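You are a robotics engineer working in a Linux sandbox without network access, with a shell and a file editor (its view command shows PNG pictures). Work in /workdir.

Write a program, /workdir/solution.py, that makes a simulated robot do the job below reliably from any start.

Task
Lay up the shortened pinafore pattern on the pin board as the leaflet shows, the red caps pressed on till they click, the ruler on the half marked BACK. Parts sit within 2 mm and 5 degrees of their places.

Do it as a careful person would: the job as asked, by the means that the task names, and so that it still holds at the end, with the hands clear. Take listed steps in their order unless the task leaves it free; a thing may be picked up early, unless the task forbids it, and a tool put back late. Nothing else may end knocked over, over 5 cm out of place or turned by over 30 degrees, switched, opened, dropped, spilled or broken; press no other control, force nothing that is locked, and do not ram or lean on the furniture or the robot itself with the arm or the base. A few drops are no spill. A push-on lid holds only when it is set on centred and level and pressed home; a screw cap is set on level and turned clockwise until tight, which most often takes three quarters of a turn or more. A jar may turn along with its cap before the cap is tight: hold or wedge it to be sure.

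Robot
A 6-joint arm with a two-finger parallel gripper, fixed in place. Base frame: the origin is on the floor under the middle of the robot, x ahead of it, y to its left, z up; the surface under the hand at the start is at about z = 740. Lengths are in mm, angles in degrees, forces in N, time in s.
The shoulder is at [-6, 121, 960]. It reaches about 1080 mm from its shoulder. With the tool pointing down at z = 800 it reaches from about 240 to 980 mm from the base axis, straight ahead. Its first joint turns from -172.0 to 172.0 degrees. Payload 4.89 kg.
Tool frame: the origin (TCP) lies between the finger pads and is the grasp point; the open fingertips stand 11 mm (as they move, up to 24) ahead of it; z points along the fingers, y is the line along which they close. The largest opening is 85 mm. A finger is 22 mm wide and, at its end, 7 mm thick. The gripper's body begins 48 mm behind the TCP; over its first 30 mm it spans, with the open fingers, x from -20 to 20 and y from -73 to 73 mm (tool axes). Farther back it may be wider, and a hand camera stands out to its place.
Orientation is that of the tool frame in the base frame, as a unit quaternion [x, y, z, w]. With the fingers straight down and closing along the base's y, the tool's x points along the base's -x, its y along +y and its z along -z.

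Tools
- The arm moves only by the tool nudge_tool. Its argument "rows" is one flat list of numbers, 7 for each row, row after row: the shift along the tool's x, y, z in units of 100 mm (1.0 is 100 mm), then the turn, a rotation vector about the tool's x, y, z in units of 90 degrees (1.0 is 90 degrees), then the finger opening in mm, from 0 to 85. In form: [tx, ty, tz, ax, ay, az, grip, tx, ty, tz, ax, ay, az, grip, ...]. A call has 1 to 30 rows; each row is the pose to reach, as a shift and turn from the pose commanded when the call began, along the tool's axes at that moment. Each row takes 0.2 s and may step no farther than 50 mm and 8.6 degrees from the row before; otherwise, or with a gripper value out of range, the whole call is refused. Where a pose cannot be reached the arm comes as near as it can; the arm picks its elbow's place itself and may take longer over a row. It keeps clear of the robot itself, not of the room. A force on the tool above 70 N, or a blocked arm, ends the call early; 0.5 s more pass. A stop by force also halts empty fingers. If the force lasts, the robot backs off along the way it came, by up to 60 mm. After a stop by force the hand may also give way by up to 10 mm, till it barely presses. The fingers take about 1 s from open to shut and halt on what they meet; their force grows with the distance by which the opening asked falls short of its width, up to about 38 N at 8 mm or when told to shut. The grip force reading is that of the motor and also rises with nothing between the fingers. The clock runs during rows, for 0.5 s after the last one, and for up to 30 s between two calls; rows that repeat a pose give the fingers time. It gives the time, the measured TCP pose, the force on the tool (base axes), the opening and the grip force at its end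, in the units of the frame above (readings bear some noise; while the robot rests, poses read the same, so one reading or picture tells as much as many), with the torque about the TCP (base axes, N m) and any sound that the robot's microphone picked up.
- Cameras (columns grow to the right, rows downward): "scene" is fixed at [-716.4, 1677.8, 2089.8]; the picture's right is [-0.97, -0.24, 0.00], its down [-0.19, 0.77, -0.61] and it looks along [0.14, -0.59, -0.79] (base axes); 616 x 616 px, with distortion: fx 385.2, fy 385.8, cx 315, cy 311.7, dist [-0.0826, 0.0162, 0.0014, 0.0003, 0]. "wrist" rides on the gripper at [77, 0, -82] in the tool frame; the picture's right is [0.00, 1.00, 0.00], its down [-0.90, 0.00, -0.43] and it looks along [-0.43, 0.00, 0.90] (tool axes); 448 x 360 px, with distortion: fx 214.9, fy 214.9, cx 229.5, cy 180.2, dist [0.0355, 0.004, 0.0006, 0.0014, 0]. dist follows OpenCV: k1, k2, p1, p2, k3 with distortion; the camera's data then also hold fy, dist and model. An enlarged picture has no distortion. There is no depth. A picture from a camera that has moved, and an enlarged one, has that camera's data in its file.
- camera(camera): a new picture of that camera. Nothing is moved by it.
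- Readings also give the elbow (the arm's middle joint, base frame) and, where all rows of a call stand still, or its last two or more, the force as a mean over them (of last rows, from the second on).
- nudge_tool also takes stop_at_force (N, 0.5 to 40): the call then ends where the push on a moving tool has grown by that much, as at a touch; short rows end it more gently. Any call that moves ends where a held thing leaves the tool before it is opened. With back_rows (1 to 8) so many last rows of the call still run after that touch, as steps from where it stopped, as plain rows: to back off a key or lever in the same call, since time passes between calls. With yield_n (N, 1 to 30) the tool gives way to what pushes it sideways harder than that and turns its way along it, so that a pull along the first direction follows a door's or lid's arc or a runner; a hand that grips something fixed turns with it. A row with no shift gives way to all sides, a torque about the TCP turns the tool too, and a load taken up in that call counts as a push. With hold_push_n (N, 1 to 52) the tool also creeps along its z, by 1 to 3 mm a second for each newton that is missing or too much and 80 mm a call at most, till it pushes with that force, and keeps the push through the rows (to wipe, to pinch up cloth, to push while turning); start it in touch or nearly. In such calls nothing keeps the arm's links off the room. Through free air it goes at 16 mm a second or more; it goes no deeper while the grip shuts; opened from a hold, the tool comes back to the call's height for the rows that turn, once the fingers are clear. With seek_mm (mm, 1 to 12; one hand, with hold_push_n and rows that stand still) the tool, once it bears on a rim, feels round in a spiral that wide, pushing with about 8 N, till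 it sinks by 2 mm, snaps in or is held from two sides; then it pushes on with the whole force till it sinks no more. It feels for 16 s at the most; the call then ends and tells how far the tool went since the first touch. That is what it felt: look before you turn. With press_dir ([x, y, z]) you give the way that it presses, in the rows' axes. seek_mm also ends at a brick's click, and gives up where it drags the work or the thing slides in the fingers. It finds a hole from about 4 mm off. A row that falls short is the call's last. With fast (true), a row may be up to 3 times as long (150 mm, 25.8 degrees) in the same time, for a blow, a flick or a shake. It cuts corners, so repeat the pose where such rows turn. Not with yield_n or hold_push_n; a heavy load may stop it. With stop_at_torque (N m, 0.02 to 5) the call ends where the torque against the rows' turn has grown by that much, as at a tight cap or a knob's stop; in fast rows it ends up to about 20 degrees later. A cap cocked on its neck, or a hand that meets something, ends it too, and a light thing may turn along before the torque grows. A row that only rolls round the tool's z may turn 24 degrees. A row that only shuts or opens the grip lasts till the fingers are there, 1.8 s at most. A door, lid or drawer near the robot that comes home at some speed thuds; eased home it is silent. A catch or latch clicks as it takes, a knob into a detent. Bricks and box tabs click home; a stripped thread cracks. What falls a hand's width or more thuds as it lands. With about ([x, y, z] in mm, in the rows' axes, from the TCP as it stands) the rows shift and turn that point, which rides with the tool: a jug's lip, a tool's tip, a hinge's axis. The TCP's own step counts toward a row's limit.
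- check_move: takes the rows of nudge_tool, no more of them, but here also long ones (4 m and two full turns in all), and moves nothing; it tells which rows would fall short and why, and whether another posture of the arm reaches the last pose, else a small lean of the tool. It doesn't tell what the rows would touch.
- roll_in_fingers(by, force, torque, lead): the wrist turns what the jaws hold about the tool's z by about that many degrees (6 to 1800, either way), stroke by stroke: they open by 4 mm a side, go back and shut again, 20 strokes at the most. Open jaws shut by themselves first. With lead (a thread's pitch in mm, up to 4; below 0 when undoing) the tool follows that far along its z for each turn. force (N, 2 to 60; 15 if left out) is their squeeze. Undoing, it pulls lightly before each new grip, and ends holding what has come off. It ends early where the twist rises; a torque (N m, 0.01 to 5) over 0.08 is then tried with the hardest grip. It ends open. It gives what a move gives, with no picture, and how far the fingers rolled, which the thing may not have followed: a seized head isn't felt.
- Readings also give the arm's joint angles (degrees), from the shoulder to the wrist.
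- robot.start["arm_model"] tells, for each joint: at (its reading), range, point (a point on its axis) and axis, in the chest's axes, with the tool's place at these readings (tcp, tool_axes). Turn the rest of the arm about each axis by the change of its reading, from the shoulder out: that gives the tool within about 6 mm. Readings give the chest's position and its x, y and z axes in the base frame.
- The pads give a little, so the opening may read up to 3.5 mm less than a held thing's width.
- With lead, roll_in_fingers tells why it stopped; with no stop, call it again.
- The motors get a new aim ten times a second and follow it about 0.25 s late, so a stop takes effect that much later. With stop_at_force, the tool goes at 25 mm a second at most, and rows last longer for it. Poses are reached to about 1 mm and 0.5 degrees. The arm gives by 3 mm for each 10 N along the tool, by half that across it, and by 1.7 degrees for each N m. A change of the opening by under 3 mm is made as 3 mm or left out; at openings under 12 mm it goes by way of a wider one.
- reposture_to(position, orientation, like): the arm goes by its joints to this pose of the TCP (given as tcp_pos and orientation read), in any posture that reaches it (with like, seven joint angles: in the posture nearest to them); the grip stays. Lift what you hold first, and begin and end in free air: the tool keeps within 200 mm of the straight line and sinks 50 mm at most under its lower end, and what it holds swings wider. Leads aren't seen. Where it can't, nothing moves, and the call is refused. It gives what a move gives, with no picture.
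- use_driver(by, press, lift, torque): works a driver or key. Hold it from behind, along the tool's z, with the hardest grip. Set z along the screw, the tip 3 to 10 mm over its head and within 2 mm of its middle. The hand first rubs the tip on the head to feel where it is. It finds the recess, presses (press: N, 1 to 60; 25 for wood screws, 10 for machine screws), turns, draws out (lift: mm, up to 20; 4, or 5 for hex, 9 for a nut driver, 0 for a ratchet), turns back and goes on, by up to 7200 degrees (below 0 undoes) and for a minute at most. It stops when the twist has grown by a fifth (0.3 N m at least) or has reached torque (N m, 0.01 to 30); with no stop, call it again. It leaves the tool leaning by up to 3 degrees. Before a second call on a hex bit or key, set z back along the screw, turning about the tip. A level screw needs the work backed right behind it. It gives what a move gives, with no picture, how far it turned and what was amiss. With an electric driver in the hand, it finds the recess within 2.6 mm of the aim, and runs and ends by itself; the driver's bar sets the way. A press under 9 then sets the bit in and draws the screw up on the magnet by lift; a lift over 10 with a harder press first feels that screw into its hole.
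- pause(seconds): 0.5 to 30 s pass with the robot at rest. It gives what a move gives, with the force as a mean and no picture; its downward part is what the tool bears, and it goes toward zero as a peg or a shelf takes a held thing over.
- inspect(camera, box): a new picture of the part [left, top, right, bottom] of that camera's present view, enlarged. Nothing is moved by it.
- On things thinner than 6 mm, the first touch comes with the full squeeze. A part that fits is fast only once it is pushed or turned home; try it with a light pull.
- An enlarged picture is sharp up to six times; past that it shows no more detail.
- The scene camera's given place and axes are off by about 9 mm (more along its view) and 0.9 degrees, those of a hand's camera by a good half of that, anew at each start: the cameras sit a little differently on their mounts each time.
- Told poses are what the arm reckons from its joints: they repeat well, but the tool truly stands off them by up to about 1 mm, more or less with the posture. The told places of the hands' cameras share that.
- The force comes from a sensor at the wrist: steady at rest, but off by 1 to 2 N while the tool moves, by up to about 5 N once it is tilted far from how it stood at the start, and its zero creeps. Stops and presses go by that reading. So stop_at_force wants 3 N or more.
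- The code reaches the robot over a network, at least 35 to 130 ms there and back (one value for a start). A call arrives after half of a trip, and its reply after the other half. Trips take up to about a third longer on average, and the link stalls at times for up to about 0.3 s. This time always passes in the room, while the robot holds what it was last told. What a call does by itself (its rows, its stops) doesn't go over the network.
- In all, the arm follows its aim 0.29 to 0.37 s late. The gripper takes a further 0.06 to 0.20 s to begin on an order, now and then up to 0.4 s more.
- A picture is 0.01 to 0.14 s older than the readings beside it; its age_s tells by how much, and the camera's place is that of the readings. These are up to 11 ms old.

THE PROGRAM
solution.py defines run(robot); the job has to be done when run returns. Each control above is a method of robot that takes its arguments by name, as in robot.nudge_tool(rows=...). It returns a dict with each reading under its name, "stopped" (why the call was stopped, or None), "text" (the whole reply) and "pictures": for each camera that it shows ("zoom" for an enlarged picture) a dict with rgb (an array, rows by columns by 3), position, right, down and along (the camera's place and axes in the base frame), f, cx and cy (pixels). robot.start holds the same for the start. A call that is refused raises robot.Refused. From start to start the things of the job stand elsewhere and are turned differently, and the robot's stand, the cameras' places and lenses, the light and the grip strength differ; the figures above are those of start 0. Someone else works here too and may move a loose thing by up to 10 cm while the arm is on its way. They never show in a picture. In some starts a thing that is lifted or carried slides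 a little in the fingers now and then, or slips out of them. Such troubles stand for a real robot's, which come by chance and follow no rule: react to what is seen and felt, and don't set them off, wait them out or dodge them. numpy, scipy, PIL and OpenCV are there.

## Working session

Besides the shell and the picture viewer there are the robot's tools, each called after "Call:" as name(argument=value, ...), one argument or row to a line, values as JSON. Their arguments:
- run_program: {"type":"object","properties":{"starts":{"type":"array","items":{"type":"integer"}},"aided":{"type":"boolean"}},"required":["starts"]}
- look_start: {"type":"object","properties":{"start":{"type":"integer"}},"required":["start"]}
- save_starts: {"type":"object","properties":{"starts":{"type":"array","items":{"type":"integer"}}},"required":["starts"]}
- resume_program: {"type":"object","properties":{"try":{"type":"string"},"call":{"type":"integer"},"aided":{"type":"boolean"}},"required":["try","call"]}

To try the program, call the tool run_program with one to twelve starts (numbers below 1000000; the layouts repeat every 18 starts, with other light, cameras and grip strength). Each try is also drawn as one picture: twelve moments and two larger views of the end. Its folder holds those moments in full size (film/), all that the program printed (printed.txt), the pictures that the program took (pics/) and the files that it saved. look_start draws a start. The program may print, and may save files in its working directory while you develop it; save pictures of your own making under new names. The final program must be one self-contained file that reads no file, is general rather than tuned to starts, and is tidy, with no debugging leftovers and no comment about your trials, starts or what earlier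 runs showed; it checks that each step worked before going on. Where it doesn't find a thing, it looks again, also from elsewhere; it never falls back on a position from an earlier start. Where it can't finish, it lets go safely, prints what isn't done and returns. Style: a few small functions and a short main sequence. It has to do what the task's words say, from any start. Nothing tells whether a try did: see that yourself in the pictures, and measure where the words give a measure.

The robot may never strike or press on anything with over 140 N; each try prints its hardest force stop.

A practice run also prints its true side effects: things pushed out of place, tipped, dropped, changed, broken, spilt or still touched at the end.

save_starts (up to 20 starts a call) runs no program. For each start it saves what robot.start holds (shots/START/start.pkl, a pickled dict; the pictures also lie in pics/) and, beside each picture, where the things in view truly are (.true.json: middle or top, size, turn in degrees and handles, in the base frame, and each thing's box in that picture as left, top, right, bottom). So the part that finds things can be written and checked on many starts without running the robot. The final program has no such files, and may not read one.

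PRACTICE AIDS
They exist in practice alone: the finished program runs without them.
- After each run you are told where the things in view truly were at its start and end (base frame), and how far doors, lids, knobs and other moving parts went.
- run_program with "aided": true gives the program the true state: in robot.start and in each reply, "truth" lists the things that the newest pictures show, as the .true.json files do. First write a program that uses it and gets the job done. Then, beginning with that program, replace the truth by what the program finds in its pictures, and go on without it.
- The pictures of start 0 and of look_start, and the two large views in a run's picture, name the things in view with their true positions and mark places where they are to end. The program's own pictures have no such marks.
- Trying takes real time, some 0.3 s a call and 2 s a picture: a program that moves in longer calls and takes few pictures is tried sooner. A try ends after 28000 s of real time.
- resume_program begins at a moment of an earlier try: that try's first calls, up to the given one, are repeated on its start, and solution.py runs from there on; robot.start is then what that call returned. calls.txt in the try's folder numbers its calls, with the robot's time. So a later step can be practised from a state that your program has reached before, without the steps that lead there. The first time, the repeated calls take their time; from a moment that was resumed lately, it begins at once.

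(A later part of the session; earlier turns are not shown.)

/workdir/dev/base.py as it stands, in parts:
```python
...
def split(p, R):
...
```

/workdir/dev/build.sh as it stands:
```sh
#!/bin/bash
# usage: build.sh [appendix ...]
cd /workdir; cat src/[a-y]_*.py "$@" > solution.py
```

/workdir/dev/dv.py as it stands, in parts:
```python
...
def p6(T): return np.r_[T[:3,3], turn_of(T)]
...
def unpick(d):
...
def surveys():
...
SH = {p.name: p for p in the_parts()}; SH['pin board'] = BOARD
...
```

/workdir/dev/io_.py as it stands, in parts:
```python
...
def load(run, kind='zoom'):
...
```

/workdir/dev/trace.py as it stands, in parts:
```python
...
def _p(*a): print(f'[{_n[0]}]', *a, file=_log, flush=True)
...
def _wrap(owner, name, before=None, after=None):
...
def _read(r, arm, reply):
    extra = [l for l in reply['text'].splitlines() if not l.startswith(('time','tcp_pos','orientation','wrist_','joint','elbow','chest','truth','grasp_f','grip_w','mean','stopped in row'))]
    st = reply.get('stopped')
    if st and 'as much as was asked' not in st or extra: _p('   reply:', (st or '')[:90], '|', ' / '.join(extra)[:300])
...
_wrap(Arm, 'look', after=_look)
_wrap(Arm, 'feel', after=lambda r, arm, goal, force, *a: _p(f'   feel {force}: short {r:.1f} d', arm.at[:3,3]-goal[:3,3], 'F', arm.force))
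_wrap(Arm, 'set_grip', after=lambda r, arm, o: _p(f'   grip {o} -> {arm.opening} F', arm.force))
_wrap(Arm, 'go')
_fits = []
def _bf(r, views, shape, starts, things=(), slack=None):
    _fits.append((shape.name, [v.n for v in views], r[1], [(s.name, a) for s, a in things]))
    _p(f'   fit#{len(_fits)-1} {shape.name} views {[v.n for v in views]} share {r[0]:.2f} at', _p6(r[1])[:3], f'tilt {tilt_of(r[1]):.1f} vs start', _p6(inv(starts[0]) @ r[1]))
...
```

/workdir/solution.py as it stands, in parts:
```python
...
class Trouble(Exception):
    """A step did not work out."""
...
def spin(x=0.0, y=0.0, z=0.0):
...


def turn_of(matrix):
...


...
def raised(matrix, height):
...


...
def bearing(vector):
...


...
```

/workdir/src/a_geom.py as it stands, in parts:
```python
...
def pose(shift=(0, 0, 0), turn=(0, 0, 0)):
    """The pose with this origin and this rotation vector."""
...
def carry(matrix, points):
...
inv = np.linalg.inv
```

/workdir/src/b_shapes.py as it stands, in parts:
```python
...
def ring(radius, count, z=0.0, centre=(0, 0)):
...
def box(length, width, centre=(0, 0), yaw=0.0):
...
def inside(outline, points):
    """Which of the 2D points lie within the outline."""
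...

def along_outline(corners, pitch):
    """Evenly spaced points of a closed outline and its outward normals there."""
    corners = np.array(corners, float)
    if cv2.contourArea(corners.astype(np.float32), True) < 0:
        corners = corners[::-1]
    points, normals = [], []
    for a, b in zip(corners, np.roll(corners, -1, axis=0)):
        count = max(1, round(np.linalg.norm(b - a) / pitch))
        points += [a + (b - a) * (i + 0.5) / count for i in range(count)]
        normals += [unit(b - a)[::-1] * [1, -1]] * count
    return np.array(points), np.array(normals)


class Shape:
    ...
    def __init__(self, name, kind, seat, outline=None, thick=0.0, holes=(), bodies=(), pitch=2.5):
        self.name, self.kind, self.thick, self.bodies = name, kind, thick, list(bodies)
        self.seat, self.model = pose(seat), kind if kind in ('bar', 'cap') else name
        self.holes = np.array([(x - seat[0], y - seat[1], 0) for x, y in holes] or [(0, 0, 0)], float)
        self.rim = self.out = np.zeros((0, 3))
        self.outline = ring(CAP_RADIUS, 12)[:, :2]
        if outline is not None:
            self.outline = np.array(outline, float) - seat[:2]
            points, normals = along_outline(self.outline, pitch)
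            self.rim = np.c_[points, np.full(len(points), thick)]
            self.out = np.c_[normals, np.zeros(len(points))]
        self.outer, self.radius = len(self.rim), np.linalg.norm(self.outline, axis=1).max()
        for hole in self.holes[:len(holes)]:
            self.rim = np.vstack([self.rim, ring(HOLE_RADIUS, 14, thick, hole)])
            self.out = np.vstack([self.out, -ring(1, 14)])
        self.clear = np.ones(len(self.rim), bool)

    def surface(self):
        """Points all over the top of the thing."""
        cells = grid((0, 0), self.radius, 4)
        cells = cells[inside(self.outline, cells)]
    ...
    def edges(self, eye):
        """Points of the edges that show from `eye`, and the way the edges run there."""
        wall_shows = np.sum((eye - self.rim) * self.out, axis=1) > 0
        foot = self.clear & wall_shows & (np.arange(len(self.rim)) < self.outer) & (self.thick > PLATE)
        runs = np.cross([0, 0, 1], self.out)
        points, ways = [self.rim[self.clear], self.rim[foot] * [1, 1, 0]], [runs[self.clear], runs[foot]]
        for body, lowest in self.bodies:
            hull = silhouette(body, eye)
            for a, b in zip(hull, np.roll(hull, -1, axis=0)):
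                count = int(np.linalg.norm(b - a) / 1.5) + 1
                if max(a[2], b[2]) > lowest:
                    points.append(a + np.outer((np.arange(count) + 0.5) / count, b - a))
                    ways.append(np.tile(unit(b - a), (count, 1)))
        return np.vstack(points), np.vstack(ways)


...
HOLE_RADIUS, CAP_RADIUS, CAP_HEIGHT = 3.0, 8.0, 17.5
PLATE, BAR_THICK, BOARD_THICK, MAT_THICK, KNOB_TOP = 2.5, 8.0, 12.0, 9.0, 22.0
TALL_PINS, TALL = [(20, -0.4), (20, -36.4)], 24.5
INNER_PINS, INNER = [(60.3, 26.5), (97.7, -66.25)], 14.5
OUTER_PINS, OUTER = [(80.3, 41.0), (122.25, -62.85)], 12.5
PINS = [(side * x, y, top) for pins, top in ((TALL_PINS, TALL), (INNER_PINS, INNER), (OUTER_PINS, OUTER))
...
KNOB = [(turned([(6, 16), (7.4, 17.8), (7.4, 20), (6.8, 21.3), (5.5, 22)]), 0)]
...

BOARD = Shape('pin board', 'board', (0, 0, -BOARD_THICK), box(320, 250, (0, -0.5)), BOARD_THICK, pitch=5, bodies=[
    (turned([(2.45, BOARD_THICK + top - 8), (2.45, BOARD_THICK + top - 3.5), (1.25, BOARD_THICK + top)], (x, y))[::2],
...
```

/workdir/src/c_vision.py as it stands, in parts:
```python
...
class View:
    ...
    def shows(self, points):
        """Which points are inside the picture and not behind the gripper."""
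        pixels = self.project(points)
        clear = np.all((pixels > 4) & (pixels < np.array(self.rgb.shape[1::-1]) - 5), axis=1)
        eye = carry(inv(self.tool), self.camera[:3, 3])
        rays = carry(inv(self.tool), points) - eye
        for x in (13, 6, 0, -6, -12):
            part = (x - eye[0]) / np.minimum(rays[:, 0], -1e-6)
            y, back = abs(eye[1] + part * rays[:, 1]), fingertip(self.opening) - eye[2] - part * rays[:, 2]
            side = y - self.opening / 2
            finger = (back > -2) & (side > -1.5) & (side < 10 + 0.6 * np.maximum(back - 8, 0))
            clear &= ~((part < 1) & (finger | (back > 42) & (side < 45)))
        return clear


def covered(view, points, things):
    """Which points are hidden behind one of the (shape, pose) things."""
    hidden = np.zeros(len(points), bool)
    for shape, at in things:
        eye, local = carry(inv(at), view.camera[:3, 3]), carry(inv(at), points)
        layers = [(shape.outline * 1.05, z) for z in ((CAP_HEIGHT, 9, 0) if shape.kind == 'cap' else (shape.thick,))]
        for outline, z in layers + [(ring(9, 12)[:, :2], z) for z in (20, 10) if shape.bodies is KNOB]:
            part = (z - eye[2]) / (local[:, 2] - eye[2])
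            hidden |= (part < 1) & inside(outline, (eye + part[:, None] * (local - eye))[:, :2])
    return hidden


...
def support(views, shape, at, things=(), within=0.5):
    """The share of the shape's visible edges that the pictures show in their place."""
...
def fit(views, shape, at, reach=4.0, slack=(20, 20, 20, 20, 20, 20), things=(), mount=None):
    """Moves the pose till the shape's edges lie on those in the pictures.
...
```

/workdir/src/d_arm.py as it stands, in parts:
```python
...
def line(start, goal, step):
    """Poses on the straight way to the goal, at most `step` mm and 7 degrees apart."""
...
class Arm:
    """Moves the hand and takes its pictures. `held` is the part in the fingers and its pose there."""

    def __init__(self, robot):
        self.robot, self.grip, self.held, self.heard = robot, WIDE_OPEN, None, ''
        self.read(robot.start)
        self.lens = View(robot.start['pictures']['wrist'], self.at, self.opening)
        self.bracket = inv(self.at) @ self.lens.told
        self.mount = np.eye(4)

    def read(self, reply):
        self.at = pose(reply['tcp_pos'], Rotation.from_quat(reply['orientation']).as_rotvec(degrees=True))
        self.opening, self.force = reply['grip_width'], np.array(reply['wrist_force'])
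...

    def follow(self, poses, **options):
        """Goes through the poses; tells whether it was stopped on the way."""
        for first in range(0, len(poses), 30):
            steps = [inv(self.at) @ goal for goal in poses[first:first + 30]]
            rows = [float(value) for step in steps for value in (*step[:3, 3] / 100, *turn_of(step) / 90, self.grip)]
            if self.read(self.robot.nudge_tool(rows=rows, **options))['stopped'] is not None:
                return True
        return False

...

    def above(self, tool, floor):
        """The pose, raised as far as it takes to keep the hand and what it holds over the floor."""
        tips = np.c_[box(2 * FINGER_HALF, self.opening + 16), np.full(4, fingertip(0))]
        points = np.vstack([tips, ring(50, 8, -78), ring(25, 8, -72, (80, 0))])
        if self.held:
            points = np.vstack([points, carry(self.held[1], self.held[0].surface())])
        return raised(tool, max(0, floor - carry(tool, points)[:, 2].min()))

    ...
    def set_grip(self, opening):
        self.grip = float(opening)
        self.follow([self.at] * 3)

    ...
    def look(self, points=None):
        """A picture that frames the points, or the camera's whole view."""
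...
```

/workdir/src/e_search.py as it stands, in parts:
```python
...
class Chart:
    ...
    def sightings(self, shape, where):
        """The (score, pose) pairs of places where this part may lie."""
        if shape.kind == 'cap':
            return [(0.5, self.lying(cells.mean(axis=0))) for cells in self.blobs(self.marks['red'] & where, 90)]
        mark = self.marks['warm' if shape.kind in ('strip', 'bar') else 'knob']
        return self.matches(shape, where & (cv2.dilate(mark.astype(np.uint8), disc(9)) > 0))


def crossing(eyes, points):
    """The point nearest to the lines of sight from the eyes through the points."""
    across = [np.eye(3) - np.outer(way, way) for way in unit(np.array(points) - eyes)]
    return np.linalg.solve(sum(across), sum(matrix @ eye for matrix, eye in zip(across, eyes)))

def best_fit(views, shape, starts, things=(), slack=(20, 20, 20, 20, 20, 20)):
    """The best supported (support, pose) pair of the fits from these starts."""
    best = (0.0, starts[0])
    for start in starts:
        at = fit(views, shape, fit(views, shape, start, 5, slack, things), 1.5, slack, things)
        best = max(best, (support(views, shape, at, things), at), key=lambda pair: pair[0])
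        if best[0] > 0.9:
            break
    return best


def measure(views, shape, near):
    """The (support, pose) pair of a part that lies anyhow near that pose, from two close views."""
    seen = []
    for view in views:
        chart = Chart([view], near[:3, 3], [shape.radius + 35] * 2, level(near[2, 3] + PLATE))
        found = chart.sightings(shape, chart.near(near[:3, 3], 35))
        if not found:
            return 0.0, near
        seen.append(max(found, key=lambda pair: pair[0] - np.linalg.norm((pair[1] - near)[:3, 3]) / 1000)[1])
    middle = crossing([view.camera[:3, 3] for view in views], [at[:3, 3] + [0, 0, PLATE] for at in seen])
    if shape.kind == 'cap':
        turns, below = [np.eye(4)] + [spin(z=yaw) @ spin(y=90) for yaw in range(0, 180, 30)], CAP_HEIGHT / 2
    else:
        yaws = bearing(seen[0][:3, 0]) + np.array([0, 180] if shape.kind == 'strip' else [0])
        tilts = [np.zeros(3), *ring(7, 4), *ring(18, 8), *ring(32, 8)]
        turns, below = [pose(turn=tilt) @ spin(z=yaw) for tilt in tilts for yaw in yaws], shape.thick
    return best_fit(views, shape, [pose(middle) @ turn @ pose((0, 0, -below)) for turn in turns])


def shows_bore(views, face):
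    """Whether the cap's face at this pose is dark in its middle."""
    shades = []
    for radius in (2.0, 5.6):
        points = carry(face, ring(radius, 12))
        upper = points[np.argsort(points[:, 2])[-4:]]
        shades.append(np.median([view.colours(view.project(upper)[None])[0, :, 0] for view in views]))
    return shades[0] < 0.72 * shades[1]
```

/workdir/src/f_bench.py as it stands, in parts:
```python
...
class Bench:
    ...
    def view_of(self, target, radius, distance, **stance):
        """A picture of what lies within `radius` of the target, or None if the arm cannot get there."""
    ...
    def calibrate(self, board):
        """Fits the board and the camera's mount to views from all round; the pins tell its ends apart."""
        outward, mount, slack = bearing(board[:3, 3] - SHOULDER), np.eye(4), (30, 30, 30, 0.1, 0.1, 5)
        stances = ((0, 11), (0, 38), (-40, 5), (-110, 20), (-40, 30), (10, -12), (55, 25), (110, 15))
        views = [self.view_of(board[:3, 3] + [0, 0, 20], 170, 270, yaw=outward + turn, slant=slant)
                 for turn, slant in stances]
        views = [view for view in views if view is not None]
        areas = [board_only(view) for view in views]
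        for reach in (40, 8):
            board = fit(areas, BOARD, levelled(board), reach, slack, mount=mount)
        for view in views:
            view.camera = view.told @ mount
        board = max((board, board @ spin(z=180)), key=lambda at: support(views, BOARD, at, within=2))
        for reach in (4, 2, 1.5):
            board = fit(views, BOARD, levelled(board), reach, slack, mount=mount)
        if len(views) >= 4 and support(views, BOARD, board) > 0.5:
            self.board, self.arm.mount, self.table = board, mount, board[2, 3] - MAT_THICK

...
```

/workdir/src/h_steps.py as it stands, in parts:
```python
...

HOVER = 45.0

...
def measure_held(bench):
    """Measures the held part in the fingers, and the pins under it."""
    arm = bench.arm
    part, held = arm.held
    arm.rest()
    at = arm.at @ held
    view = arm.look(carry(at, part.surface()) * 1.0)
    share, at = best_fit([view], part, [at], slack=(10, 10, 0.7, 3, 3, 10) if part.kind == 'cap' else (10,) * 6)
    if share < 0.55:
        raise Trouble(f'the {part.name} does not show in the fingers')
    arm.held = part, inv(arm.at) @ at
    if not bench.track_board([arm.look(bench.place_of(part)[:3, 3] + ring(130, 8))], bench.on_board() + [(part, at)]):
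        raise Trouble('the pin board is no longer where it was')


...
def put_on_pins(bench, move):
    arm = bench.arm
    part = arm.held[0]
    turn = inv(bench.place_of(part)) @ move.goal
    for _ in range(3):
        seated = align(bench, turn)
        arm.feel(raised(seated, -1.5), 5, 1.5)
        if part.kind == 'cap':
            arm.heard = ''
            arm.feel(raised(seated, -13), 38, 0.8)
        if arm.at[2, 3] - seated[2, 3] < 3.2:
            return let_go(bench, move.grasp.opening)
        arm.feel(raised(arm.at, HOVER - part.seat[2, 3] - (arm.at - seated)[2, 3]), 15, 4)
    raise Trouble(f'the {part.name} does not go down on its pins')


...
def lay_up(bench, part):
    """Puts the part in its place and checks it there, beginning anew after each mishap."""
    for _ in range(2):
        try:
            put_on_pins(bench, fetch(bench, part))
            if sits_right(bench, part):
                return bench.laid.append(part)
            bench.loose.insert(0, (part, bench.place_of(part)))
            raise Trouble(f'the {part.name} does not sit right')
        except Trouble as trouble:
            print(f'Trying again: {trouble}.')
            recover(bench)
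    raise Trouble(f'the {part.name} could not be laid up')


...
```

View /workdir/v.png

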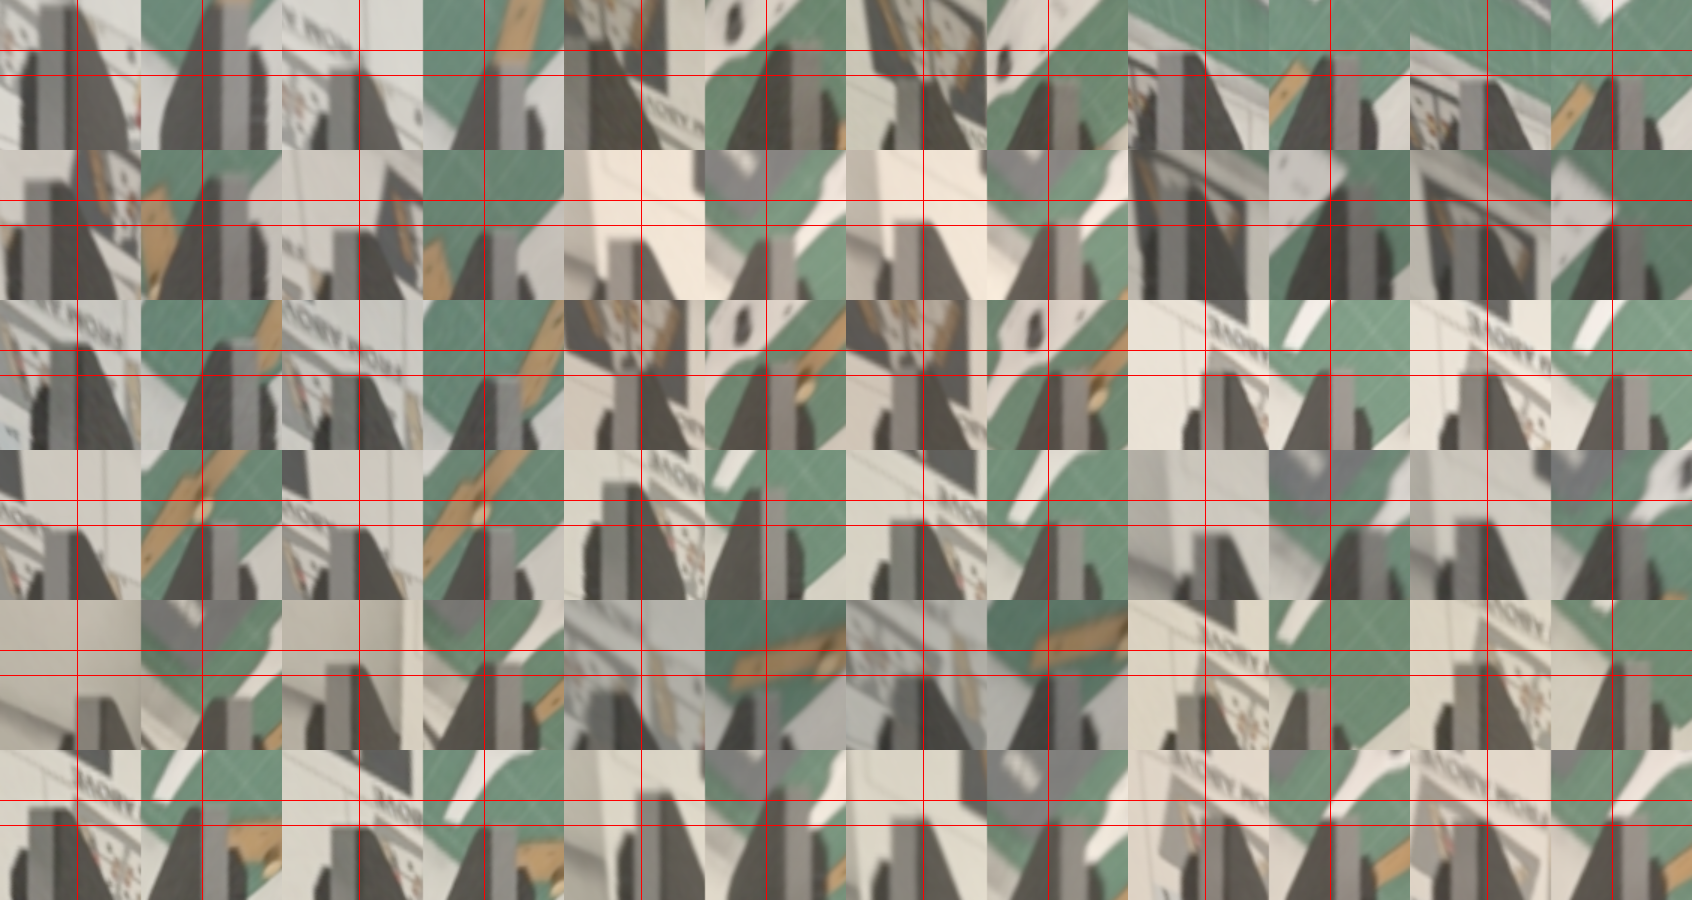

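```bash
cd /workdir && cat > /tmp/c.py <<'E'
exec(open('/workdir/dev/dv.py').read())
M=np.array([p6(pickle.load(open(f,'rb'))['mount']) for f in surveys().values()])
print(M.mean(0), M.std(0), M.std(0)/18**.5)
E
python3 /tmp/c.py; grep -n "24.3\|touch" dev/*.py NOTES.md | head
```

```text
[ 0.4   1.33 -2.11  0.13 -0.09  0.1 ] [2.35 3.21 5.25 0.3  0.27 0.4 ] [0.55 0.76 1.24 0.07 0.06 0.09]
dev/x1.py:30:        print('touch', g, arm.opening, z, f, arm.at[2,3], arm.force)
```

```bash
cd /workdir && python3 - <<'E'
import re
p='src/b_shapes.py'; s=open(p).read()
old=s[s.index("        wall_shows = np.sum((eye - self.rim)"):s.index("        for body, lowest in self.bodies:")]
new='''        wall_shows = np.sum((eye - self.rim) * self.out, axis=1) > 0
        top, foot = self.clear & ~wall_shows, self.clear & wall_shows
        if self.thick > PLATE:
            top, foot = self.clear, foot & (np.arange(len(self.rim)) < self.outer)
        points, runs = np.vstack([self.rim[top], self.rim[foot] * [1, 1, 0]]), np.cross([0, 0, 1], self.out)
        free = ~behind(eye, points, self.knob)
        points, ways = [points[free]], [np.vstack([runs[top], runs[foot]])[free]]
'''
s=s.replace(old,new)
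s=s.replace('''        self.clear = np.ones(len(self.rim), bool)

    def surface''','''        self.clear = np.ones(len(self.rim), bool)
        self.knob = [(ring(8.5, 12)[:, :2], z) for z in (20, 12, 4) if bodies is KNOB]
        self.layers = self.knob + [(self.outline * 1.05, z) for z in ((CAP_HEIGHT, 9, 0) if kind == 'cap' else (thick,))]

    def surface''')
s=s.replace('''def along_outline(''','''def behind(eye, points, layers):
    """Which points are hidden from the eye by one of the level (outline, height) layers."""
    hidden = np.zeros(len(points), bool)
    for outline, z in layers:
        part = (z - eye[2]) / (points[:, 2] - eye[2])
        hidden |= (part < 1) & inside(outline, (eye + part[:, None] * (points - eye))[:, :2])
    return hidden


def along_outline(''')
s=s.replace('''PLATE, BAR_THICK, BOARD_THICK, MAT_THICK, KNOB_TOP = 2.5, 8.0, 12.0, 9.0, 22.0
TALL_PINS, TALL = [(20, -0.4), (20, -36.4)], 24.5
INNER_PINS, INNER = [(60.3, 26.5), (97.7, -66.25)], 14.5
OUTER_PINS, OUTER = [(80.3, 41.0), (122.25, -62.85)], 12.5''','''PLATE, BAR_THICK, BOARD_EDGE, BOARD_THICK, MAT_THICK, KNOB_TOP = 2.5, 8.0, 12.0, 14.0, 9.0, 22.0
TALL_PINS, TALL = [(20, -0.4), (20, -36.4)], 22.5
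INNER_PINS, INNER = [(60.3, 26.5), (97.7, -66.25)], 12.5
OUTER_PINS, OUTER = [(80.3, 41.0), (122.25, -62.85)], 10.5''')
s=s.replace("box(320, 250, (0, -0.5)), BOARD_THICK, pitch=5","box(320, 250, (0, -0.5)), BOARD_EDGE, pitch=5")
open(p,'w').write(s)
p='src/c_vision.py'; s=open(p).read()
old=s[s.index("            finger = (back > -2)"):s.index("        return clear")]
new='''            outer_side = np.interp(back, (9, 10, 37, 42, 43, 63), (8.5, 13.5, 13.5, 18, 32, 45))
            clear &= ~((part < 1) & (back > 0) & ((side > -1.5) | (back > 48)) & (side < outer_side))
'''
s=s.replace(old,new)
old=s[s.index("    hidden = np.zeros(len(points), bool)"):s.index("    return hidden")]
new='''    hidden = np.zeros(len(points), bool)
    for shape, at in things:
        hidden |= behind(carry(inv(at), view.camera[:3, 3]), carry(inv(at), points), shape.layers)
'''
s=s.replace(old,new)
open(p,'w').write(s)
E
cat > /tmp/b.py <<'E'
exec(open('/workdir/dev/dv.py').read())
d = pickle.load(open('/workdir/runs/016_start6/trace.pkl','rb'))
V=[unpick(v) for v in d['views']]
mount,B=pickle.load(open('/tmp/m16.pkl','rb'))
for v in V: v.camera=v.told@mount
for i,(n,k,at,th) in enumerate(d['fits']):
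    if len(k)==1 and n!='pin board':
        v=V[k[0]]; sh=SH[n]
        old=unpick(d['views'][k[0]]); at=v.camera@inv(old.camera)@at
        res=[]
        for t in [np.zeros(3),*ring(5,6)]:
            st=at@pose((0,0,18))@pose(turn=t)@pose((0,0,-18))
            a=fit([v],sh,fit([v],sh,st,3,(10,)*6),1.5,(10,)*6); res.append((support([v],sh,a,within=0.3),a))
        s,a=max(res,key=lambda r:r[0]); h=inv(v.tool)@a
        print(i,n,'%.2f'%s,[round(float(r[0]),2) for r in res],'knob',carry(h,(0,0,18)),'axis',np.degrees(h[:2,2]),'holes',carry(h,sh.holes).ravel())
E
python3 /tmp/b.py
```

```text
1 front bodice 0.99 [0.99, 0.98, 0.99, 0.98, 0.98, 0.98, 0.99] knob [-0.69  0.81 13.76] axis [-0.18 -0.22] holes [43.03  1.38 31.62  9.6  36.46 31.59]
3 front bodice 0.99 [0.99, 0.99, 0.99, 0.99, 0.99, 0.99, 0.98] knob [-0.86  0.48 13.93] axis [-0.2  -0.09] holes [42.86  1.06 31.78  9.4  36.11 31.84]
8 back bodice 0.97 [0.97, 0.97, 0.97, 0.97, 0.97, 0.97, 0.97] knob [-0.12  0.58 13.7 ] axis [-0.56  0.92] holes [ 42.79   9.26  31.42  17.77 -32.23  31.  ]
10 back bodice 0.96 [0.96, 0.96, 0.96, 0.96, 0.96, 0.96, 0.96] knob [ 0.02  0.46 13.79] axis [-0.41  0.72] holes [ 42.88   9.18  31.6   17.83 -32.3   31.25]
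15 front skirt 0.98 [0.98, 0.97, 0.97, 0.92, 0.97, 0.74, 0.85] knob [ 0.02  0.61 12.05] axis [ 0.41 -0.64] holes [-18.52 -38.2   30.35 -18.01  45.03  29.43]
17 front skirt 0.96 [0.96, 0.96, 0.83, 0.6, 0.87, 0.68, 0.69] knob [-0.37  0.42 12.01] axis [ 0.45 -0.53] holes [-18.93 -38.42  30.22 -18.42  44.81  29.46]
19 front skirt 0.97 [0.97, 0.97, 0.97, 0.82, 0.96, 0.77, 0.76] knob [ 0.1   0.77 11.51] axis [3.66 2.86] holes [-18.51 -39.45  26.36 -19.95  43.67  30.44]
21 front skirt 0.96 [0.96, 0.96, 0.86, 0.62, 0.96, 0.77, 0.81] knob [-0.43  0.74 11.53] axis [3.63 2.83] holes [-19.06 -39.47  26.41 -20.45  43.66  30.45]
26 back skirt 0.95 [0.95, 0.95, 0.93, 0.95, 0.71, 0.72, 0.95] knob [-1.56 -0.21 12.59] axis [-0.37  0.08] holes [-16.71 -40.58  30.63  42.81  17.6   30.33]
28 back skirt 0.85 [0.74, 0.85, 0.72, 0.73, 0.7, 0.72, 0.72] knob [-1.3   0.49 12.05] axis [0.8  0.97] holes [-16.79 -40.16  29.15  42.69  18.03  30.96]
30 back skirt 0.97 [0.72, 0.97, 0.69, 0.69, 0.64, 0.72, 0.69] knob [-1.74  0.01 12.8 ] axis [0.24 0.1 ] holes [-16.98 -40.4   30.66  42.4   17.93  31.01]
32 back skirt 0.97 [0.64, 0.97, 0.61, 0.65, 0.61, 0.63, 0.57] knob [-1.47  0.32 12.37] axis [6.79 5.86] holes [-18.04 -41.75  24.25  40.01  16.48  37.25]
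34 back skirt 0.87 [0.64, 0.87, 0.56, 0.59, 0.57, 0.6, 0.67] knob [-1.29  0.26 11.18] axis [7.46 6.51] holes [-17.95 -41.96  22.38  39.87  16.18  36.73]
36 back skirt 0.94 [0.63, 0.94, 0.58, 0.56, 0.58, 0.64, 0.65] knob [-1.48  0.07 12.24] axis [6.55 5.61] holes [-18.09 -41.91  24.37  40.15  16.23  36.86]
38 back skirt 0.97 [0.66, 0.97, 0.67, 0.65, 0.56, 0.57, 0.67] knob [-1.07  0.39 12.61] axis [15.38  8.13] holes [-17.02 -42.82  20.58  34.99  17.71  44.24]
40 back skirt 0.98 [0.65, 0.98, 0.64, 0.62, 0.67, 0.69, 0.62] knob [-0.9   0.14 12.59] axis [15.63  7.96] holes [-16.8  -43.07  20.63  34.96  17.65  44.33]
43 back skirt 0.97 [0.97, 0.97, 0.66, 0.68, 0.97, 0.97, 0.97] knob [-1.42  0.15 10.33] axis [ 0.22 -4.66] holes [-18.92  40.93  24.99 -20.49 -42.01  31.76]
45 back skirt 0.95 [0.95, 0.95, 0.75, 0.72, 0.95, 0.75, 0.75] knob [-0.85  0.39 10.24] axis [ 0.16 -4.59] holes [-18.47  41.1   24.98 -19.77 -41.86  31.64]
50 front side strip 0.88 [0.87, 0.88, 0.87, 0.87, 0.87, 0.87, 0.86] knob [-1.41  0.3  15.57] axis [-9.86  1.41] holes [ 41.85 -38.37  25.33 -35.89  40.76  40.89]
52 front side strip 0.83 [0.82, 0.81, 0.82, 0.78, 0.83, 0.82, 0.81] knob [-0.98  0.23 15.46] axis [-7.61  1.49] holes [ 41.38 -38.95  26.93 -35.93  41.13  39.39]
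54 front side strip 0.91 [0.85, 0.84, 0.87, 0.87, 0.86, 0.84, 0.91] knob [-0.89  0.49 15.26] axis [-9.65  0.67] holes [ 41.75 -38.65  25.77 -34.84  41.85  39.81]
56 front side strip 0.93 [0.82, 0.83, 0.81, 0.85, 0.85, 0.82, 0.93] knob [-1.18  0.49 15.3 ] axis [-11.44   0.83] holes [ 41.91 -38.53  24.31 -34.49  41.64  41.07]
58 front side strip 0.91 [0.81, 0.83, 0.84, 0.84, 0.84, 0.84, 0.91] knob [-1.22  0.33 15.2 ] axis [-11.41   0.82] holes [ 41.87 -38.69  24.24 -34.54  41.48  40.94]
60 front side strip 0.94 [0.78, 0.94, 0.72, 0.68, 0.64, 0.94, 0.94] knob [-1.07  0.39 15.25] axis [-17.19   1.48] holes [ 43.27 -38.07  19.13 -32.12  40.62  44.99]
62 front side strip 0.89 [0.77, 0.7, 0.77, 0.65, 0.64, 0.89, 0.89] knob [-1.03  0.32 15.32] axis [-17.26   1.48] holes [ 43.4  -38.05  19.12 -32.12  40.46  45.12]
67 front side strip 0.94 [0.94, 0.61, 0.94, 0.58, 0.41, 0.94, 0.58] knob [ 1.26  0.58 15.21] axis [ 1.86 -0.41] holes [  1.78 -55.29  33.65   3.32  56.7   32.88]
69 front side strip 0.97 [0.97, 0.83, 0.96, 0.46, 0.57, 0.96, 0.96] knob [ 1.3   0.67 15.34] axis [ 1.85 -0.28] holes [  1.78 -55.23  33.64   3.4   56.76  33.14]
```

```bash
cd /workdir && python3 - <<'E'
p='src/d_arm.py'; s=open(p).read()
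s=s.replace('''        self.mount = np.eye(4)

''','''        self.mount, self.aim = np.eye(4), self.at

''')
s=s.replace('''"""Moves the hand and takes its pictures. `held` is the part in the fingers and its pose there."""''','''"""Moves the hand and takes its pictures.

    `at` is the TCP's pose as read, `aim` as commanded; `held` is the part in the fingers and its pose there.
    """''')
old=s[s.index("    def follow("):s.index("    def above(")]
new='''    def off(self, goal):
        """How far the hand is from the pose, with a degree counted as 1.5 mm."""
        error = inv(goal) @ self.at
        return max(*abs(error[:3, 3]), *abs(turn_of(error)) * 1.5)

    def follow(self, poses, **options):
        """Goes through the poses; tells whether it was stopped on the way."""
        for batch in (poses[first:first + 30] for first in range(0, len(poses), 30)):
            steps = [inv(self.aim) @ goal for goal in batch]
            rows = [float(value) for step in steps for value in (*step[:3, 3] / 100, *turn_of(step) / 90, self.grip)]
            stopped = self.read(self.robot.nudge_tool(rows=rows, **options))['stopped'] is not None
            self.aim = self.at if stopped or self.off(batch[-1]) > 1 else batch[-1]
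            if stopped:
                return True
        return False

    def go(self, poses):
        if self.follow(poses) or self.off(poses[-1]) > 10:
            raise Trouble('the hand did not get to its place')

    def feel(self, goal, force, step=2.0):
        """Goes slowly to the pose, till it pushes with that force; gives how far it fell short."""
        self.follow(line(self.aim, goal, step), stop_at_force=force)
        return np.linalg.norm(self.at[:3, 3] - goal[:3, 3])

    def settle(self, goal):
        """Goes to the pose in free air, as closely as the arm can."""
        self.go(line(self.aim, goal, 30))
        for _ in range(2):
            if self.off(goal) > 0.55:
                self.aim = self.at
                self.go([goal])

'''
s=s.replace(old,new)
s=s.replace("self.follow([self.at] * 3)","self.follow([self.aim] * 3)")
open(p,'w').write(s)

p='src/f_bench.py'; s=open(p).read()
old=s[s.index("        stances = ((0, 11)"):s.index("        views = [view for view in views if view is not None]\n        areas")]
new='''        stances = ((0, 11, -130), (0, 11, 130), (0, 38, 0), (-40, 5, 0), (-110, 20, 70), (-40, 30, -70),
                   (10, -12, 0), (55, 25, 70), (110, 15, -70))
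        views = [self.view_of(board[:3, 3] + [0, 0, 20], 170, 270, yaw=outward + turn, slant=slant, aside=aside)
                 for turn, slant, aside in stances]
'''
s=s.replace(old,new)
open(p,'w').write(s)

p='src/e_search.py'; s=open(p).read()
old=s[s.index("def best_fit("):s.index("def measure(")]
new='''def tilted(at, height, angles):
    """The pose, and the same tilted every way by these angles about the point at that height."""
    tilts = np.vstack([np.zeros(3), *(ring(angle, 6 if angle < 10 else 8) for angle in angles)])
    return [at @ pose((0, 0, height), tilt) @ pose((0, 0, -height)) for tilt in tilts]


def best_fit(views, shape, starts, things=(), slack=(20, 20, 20, 20, 20, 20), reach=5.0):
    """The best supported (support, pose) pair of the fits from these starts."""
    best = (0.0, starts[0])
    for start in starts:
        at = fit(views, shape, fit(views, shape, start, reach, slack, things), 1.5, slack, things)
        share = np.mean([support(views, shape, at, things, within) for within in (0.3, 0.6)])
        best = max(best, (share, at), key=lambda pair: pair[0])
        if best[0] > 0.94:
            break
    return best


'''
s=s.replace(old,new)
old=s[s.index("    if shape.kind == 'cap':\n        turns, below"):s.index("def shows_bore")]
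new='''    if shape.kind == 'cap':
        turns = [np.eye(4)] + [spin(z=yaw) @ spin(y=90) for yaw in range(0, 180, 30)]
        return best_fit(views, shape, [pose(middle) @ turn @ pose((0, 0, -CAP_HEIGHT / 2)) for turn in turns])
    flat = pose(middle - [0, 0, shape.thick], (0, 0, bearing(seen[0][:3, 0])))
    return best_fit(views, shape, [at @ spin(z=half) for at in tilted(flat, shape.thick, (7, 18, 32))
                                   for half in (0, 180)[:1 + (shape.kind == 'strip')]])


'''
s=s.replace(old,new)
open(p,'w').write(s)

p='src/h_steps.py'; s=open(p).read()
s=s.replace('''    view = arm.look(carry(at, part.surface()) * 1.0)
    share, at = best_fit([view], part, [at], slack=(10, 10, 0.7, 3, 3, 10) if part.kind == 'cap' else (10,) * 6)
''','''    view = arm.look(carry(at, part.surface()))
    if part.knob:
        share, at = best_fit([view], part, tilted(at, KNOB_TOP - 3, (3, 6, 10)), reach=2.5)
    else:
        share, at = best_fit([view], part, [at], slack=(10, 10, 0.4, 2, 2, 10), reach=3)
''')
s=s.replace("arm.feel(raised(seated, -1.5), 5, 1.5)","arm.feel(raised(seated, PIN_ROOM - part.seat[2, 3]), 5)\n        arm.feel(raised(seated, -1.5), 5, 0.9)")
s=s.replace("HOVER = 45.0","HOVER, PIN_ROOM = 45.0, 25.0")
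s=s.replace("< 3.2:","< 2.6:").replace("< 3.5\n","< 2\n").replace("for _ in range(2):\n        try","for _ in range(3):\n        try")
open(p,'w').write(s)
p='dev/trace.py'; s=open(p).read()
s=s.replace("things=(), slack=None):","things=(), slack=None, reach=None):")
s=s.replace("""'F', arm.force))
_wrap(Arm, 'set_grip'""","""turn_of(arm.at @ inv(goal)), 'F', arm.force))
_wrap(Arm, 'settle', after=lambda r, arm, goal: _p('   settle d', arm.at[:3,3]-goal[:3,3], turn_of(arm.at @ inv(goal))))
_wrap(Arm, 'set_grip'""")
s=s.replace("'mean','stopped in row'","'mean','stopped in row','joints allow'")
open(p,'w').write(s)
E
dev/build.sh dev/trace.py; python3 -c "exec(open('solution.py').read().split('# ---- dev')[0])"
```

```text
(no output)
```

Call:
run_program(
  starts=[6,2,10,12],
  aided=true,
)

```text
start 6: the program crashed; ended at 718 s after 497 calls; force stops 0; side effects: back stud0 is still touched; back stud1 is still touched; front stud0 is still touched; back side does not stay where it was left; back skirt does not stay where it was left; picture: runs/019_start6/film.png
truly, at the start (base frame, mm): pin board middle [645.0, 260.0, 767.0], turned -90.0 degrees; back bodice template middle [711.0, 28.0, 760.0], turned -94.0 degrees; back skirt template middle [434.0, -69.0, 756.0], turned 103.0 degrees; back side strip middle [703.0, -46.0, 760.0], turned -112.0 degrees; joining bar middle [434.0, -212.0, 744.0], turned 27.0 degrees; front bodice template middle [711.0, 492.0, 760.0], turned -86.0 degrees; front skirt template middle [553.0, 507.0, 760.0], turned -93.0 degrees; front side strip middle [752.0, 629.0, 760.0], turned 143.0 degrees; joining bar middle [397.0, 565.0, 744.0], turned 169.0 degrees; seam ruler middle [705.0, -108.0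, 760.0], turned -90.0 degrees; press cap middle [578.0, -219.0, 749.0], turned -37.0 degrees; press cap middle [556.0, 33.0, 758.0], turned 156.0 degrees; pattern work board middle [635.0, 260.0, 744.0], turned -90.0 degrees
truly, at the end (base frame, mm): pin board middle [636.0, 4.0, 833.0], turned -96.0 degrees; back bodice template middle [680.0, -43.0, 833.0], turned -96.0 degrees; back skirt template middle [570.0, -51.0, 827.0], turned -95.0 degrees; back side strip middle [614.0, -96.0, 822.0], turned -95.0 degrees; joining bar middle [620.0, 25.0, 838.0], turned 84.0 degrees; front bodice template middle [688.0, 38.0, 847.0], turned -96.0 degrees; front skirt template middle [582.0, 68.0, 848.0], turned -96.0 degrees; front side strip middle [634.0, 103.0, 855.0], turned -96.0 degrees; joining bar middle [616.0, -15.0, 831.0], turned -96.0 degrees; press cap middle [637.0, 20.0, 870.0], turned 2.0 degrees; press cap middle [637.0, 21.0, 851.0], turned -99.0 degrees; pattern work board middle [635.0, 260.0, 744.0], turned -90.0 degrees; pattern leaflet middle [915.0, 260.0, 873.0], turned -90.0 degrees; packing tool board middle [535.0, -110.0, 504.0], turned -90.0 degrees
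truly, parts that move: brown carton left bottom flap turns from 90 (shut) to 0 (open) degrees: 0 at the start, 0 to 0 on the way, 0 at the end; brown carton front bottom flap turns from 90 (shut) to 0 (open) degrees: 0 at the start, 0 to 0 on the way, 0 at the end; brown carton back bottom flap turns from 90 (shut) to 0 (open) degrees: 0 at the start, 0 to 0 on the way, 0 at the end
Trying again: the hand did not get to its place.
Trying again: the hand did not get to its place.
Trying again: the pin board is no longer where it was.
Stopped: the hand did not get to its place. Not done: front bodice cap, front skirt cap, back bodice cap, back skirt cap, seam ruler
Traceback (most recent call last):
  File "solution.py", line 1170, in run
    try: _run(_Robot(robot))
         ~~~~^^^^^^^^^^^^^^^
  File "solution.py", line 1108, in run
    bench.arm.rise(bench.floor() + 60)
    ~~~~~~~~~~~~~~^^^^^^^^^^^^^^^^^^^^
  File "solution.py", line 446, in rise
    self.go(line(self.at, clear, 25))
    ~~~~~~~^^^^^^^^^^^^^^^^^^^^^^^^^^
  File "solution.py", line 1122, in g
    try: r = f(*a, **k)
             ~^^^^^^^^^
  File "solution.py", line 420, in go
    raise Trouble('the hand did not get to its place')
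<run_path>.Trouble: the hand did not get to its place

start 2: the program crashed; ended at 822 s after 521 calls; force stops 1, the hardest at 70 N; side effects: back stud1 is still touched; front stud0 is still touched; front bodice does not stay where it was left; front side does not stay where it was left; back tie does not stay where it was left; front skirt does not stay where it was left; picture: runs/019_start2/film.png
truly, at the start (base frame, mm): pin board middle [751.0, 260.0, 767.0], turned 84.0 degrees; back bodice template middle [861.0, 28.0, 760.0], turned -94.0 degrees; back skirt template middle [687.0, -32.0, 760.0], turned 165.0 degrees; back side strip middle [853.0, -45.0, 760.0], turned -112.0 degrees; front bodice template middle [861.0, 493.0, 760.0], turned -86.0 degrees; front skirt template middle [702.0, 507.0, 760.0], turned -93.0 degrees; front side strip middle [853.0, 566.0, 760.0], turned -68.0 degrees; joining bar middle [547.0, 575.0, 744.0], turned 155.0 degrees; seam ruler middle [855.0, -108.0, 760.0], turned -90.0 degrees; press cap middle [578.0, -68.0, 749.0], turned -131.0 degrees; press cap middle [505.0, 35.0, 749.0], turned -51.0 degrees; press cap middle [501.0, 487.0, 749.0], turned -161.0 degrees
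truly, at the end (base frame, mm): pin board middle [525.0, 244.0, 820.0], turned 67.0 degrees; back bodice template middle [499.0, 302.0, 824.0], turned 67.0 degrees; back skirt template middle [604.0, 274.0, 803.0], turned 67.0 degrees; back side strip middle [577.0, 330.0, 801.0], turned 67.0 degrees; joining bar middle [549.0, 254.0, 815.0], turned -113.0 degrees; front bodice template middle [467.0, 228.0, 842.0], turned 67.0 degrees; front skirt template middle [557.0, 165.0, 831.0], turned 67.0 degrees; front side strip middle [498.0, 149.0, 847.0], turned 67.0 degrees; joining bar middle [534.0, 219.0, 824.0], turned -113.0 degrees; seam ruler middle [855.0, -108.0, 760.0], turned -90.0 degrees; press cap middle [522.0, 229.0, 858.0], turned -18.0 degrees; press cap middle [521.0, 228.0, 839.0], turned 177.0 degrees; pattern work board middle [785.0, 260.0, 744.0], turned -90.0 degrees
Trying again: the front side strip does not come to rest over its pins.
Trying again: the back side strip does not sit right.
Trying again: the hand did not get to its place.
Trying again: the front bodice cap does not show in the fingers.
Stopped: the hand did not get to its place. Not done: front bodice cap, front skirt cap, back bodice cap, back skirt cap, seam ruler
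Traceback (most recent call last):
  File "solution.py", line 1170, in run
    try: _run(_Robot(robot))
         ~~~~^^^^^^^^^^^^^^^
  File "solution.py", line 1108, in run
    bench.arm.rise(bench.floor() + 60)
    ~~~~~~~~~~~~~~^^^^^^^^^^^^^^^^^^^^
  File "solution.py", line 446, in rise
    self.go(line(self.at, clear, 25))
    ~~~~~~~^^^^^^^^^^^^^^^^^^^^^^^^^^
  File "solution.py", line 1122, in g
    try: r = f(*a, **k)
             ~^^^^^^^^^
  File "solution.py", line 420, in go
    raise Trouble('the hand did not get to its place')
<run_path>.Trouble: the hand did not get to its place

start 10: the program crashed; ended at 829 s after 569 calls; force stops 0; side effects: back tie is still touched; front stud1 is still touched; picture: runs/019_start10/film.png
truly, at the start (base frame, mm): pin board middle [645.0, 310.0, 767.0], turned -90.0 degrees; back bodice template middle [711.0, 78.0, 760.0], turned -94.0 degrees; back skirt template middle [505.0, 51.0, 760.0], turned 143.0 degrees; back side strip middle [703.0, 5.0, 760.0], turned -112.0 degrees; front bodice template middle [711.0, 543.0, 760.0], turned -86.0 degrees; front skirt template middle [552.0, 557.0, 760.0], turned -93.0 degrees; front side strip middle [669.0, 718.0, 759.0], turned -7.0 degrees; joining bar middle [457.0, 758.0, 744.0], turned -4.0 degrees; seam ruler middle [705.0, -58.0, 760.0], turned -90.0 degrees; press cap middle [483.0, 552.0, 758.0], turned -119.0 degrees; pattern work board middle [635.0, 310.0, 744.0], turned -90.0 degrees
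truly, at the end (base frame, mm): pin board middle [406.0, 331.0, 827.0], turned -71.0 degrees; back bodice template middle [464.0, 309.0, 810.0], turned -71.0 degrees; back skirt template middle [379.0, 255.0, 855.0], turned -71.0 degrees; back side strip middle [433.0, 232.0, 832.0], turned -71.0 degrees; joining bar middle [386.0, 345.0, 838.0], turned -71.0 degrees; front bodice template middle [436.0, 387.0, 815.0], turned -71.0 degrees; front skirt template middle [338.0, 370.0, 863.0], turned -71.0 degrees; front side strip middle [365.0, 424.0, 844.0], turned -71.0 degrees; joining bar middle [399.0, 307.0, 836.0], turned 109.0 degrees; seam ruler middle [705.0, -58.0, 760.0], turned -90.0 degrees; press cap middle [568.0, 384.0, 764.0], turned 177.0 degrees; press cap middle [407.0, 352.0, 843.0], turned 136.0 degrees; press cap middle [515.0, 388.0, 774.0], turned -165.0 degrees; press cap middle [376.0, 340.0, 858.0], turned 104.0 degrees; pattern work board middle [635.0, 310.0, 744.0], turned -90.0 degrees
Trying again: the hand did not get to its place.
Trying again: the hand did not get to its place.
Trying again: the hand did not get to its place.
Trying again: the pin board is no longer where it was.
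Stopped: the hand did not get to its place. Not done: front skirt cap, back bodice cap, back skirt cap, seam ruler
Traceback (most recent call last):
  File "solution.py", line 1170, in run
    try: _run(_Robot(robot))
         ~~~~^^^^^^^^^^^^^^^
  File "solution.py", line 1108, in run
    bench.arm.rise(bench.floor() + 60)
    ~~~~~~~~~~~~~~^^^^^^^^^^^^^^^^^^^^
  File "solution.py", line 446, in rise
    self.go(line(self.at, clear, 25))
    ~~~~~~~^^^^^^^^^^^^^^^^^^^^^^^^^^
  File "solution.py", line 1122, in g
    try: r = f(*a, **k)
             ~^^^^^^^^^
  File "solution.py", line 420, in go
    raise Trouble('the hand did not get to its place')
<run_path>.Trouble: the hand did not get to its place

start 12: the program ran to its end; ended at 757 s after 520 calls; force stops 0; side effects: none; picture: runs/019_start12/film.png
truly, at the start (base frame, mm): pin board middle [645.0, 410.0, 767.0], turned -90.0 degrees; back bodice template middle [711.0, 178.0, 760.0], turned -94.0 degrees; back skirt template middle [470.0, 181.0, 760.0], turned -175.0 degrees; back side strip middle [703.0, 104.0, 760.0], turned -112.0 degrees; joining bar middle [531.0, -60.0, 744.0], turned 152.0 degrees; front bodice template middle [711.0, 642.0, 760.0], turned -86.0 degrees; front skirt template middle [541.0, 649.0, 760.0], turned -168.0 degrees; front side strip middle [703.0, 715.0, 760.0], turned -68.0 degrees; joining bar middle [395.0, 806.0, 744.0], turned 144.0 degrees; seam ruler middle [705.0, 42.0, 760.0], turned -90.0 degrees; press cap middle [566.0, 157.0, 758.0], turned 172.0 degrees; press cap middle [566.0, 121.0, 758.0], turned -156.0 degrees; press cap middle [375.0, 647.0, 749.0], turned 53.0 degrees
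truly, at the end (base frame, mm): pin board middle [645.0, 410.0, 767.0], turned -90.0 degrees; back bodice template middle [694.0, 368.0, 774.0], turned -90.0 degrees; back skirt template middle [585.0, 349.0, 774.0], turned -90.0 degrees; back side strip middle [632.0, 308.0, 774.0], turned -90.0 degrees; joining bar middle [627.0, 389.0, 770.0], turned -90.0 degrees; front bodice template middle [693.0, 451.0, 774.0], turned -90.0 degrees; front skirt template middle [584.0, 471.0, 774.0], turned -90.0 degrees; front side strip middle [633.0, 512.0, 774.0], turned -90.0 degrees; joining bar middle [626.0, 429.0, 770.0], turned 90.0 degrees; seam ruler middle [705.0, 42.0, 760.0], turned -90.0 degrees; press cap middle [644.0, 430.0, 801.0], turned -119.0 degrees; press cap middle [645.0, 430.0, 783.0], turned -1.0 degrees; pattern work board middle [635.0, 410.0, 744.0], turned -90.0 degrees; pattern leaflet middle [917.0, 485.0, 873.0], turned -90.0 degrees
Trying again: the back side strip is no longer where it was.
Trying again: the hand did not get to its place.
Trying again: the front bodice cap does not sit right.
Trying again: the hand did not get to its place.
Stopped: the front bodice cap could not be laid up. Not done: front bodice cap, front skirt cap, back bodice cap, back skirt cap, seam ruler
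```

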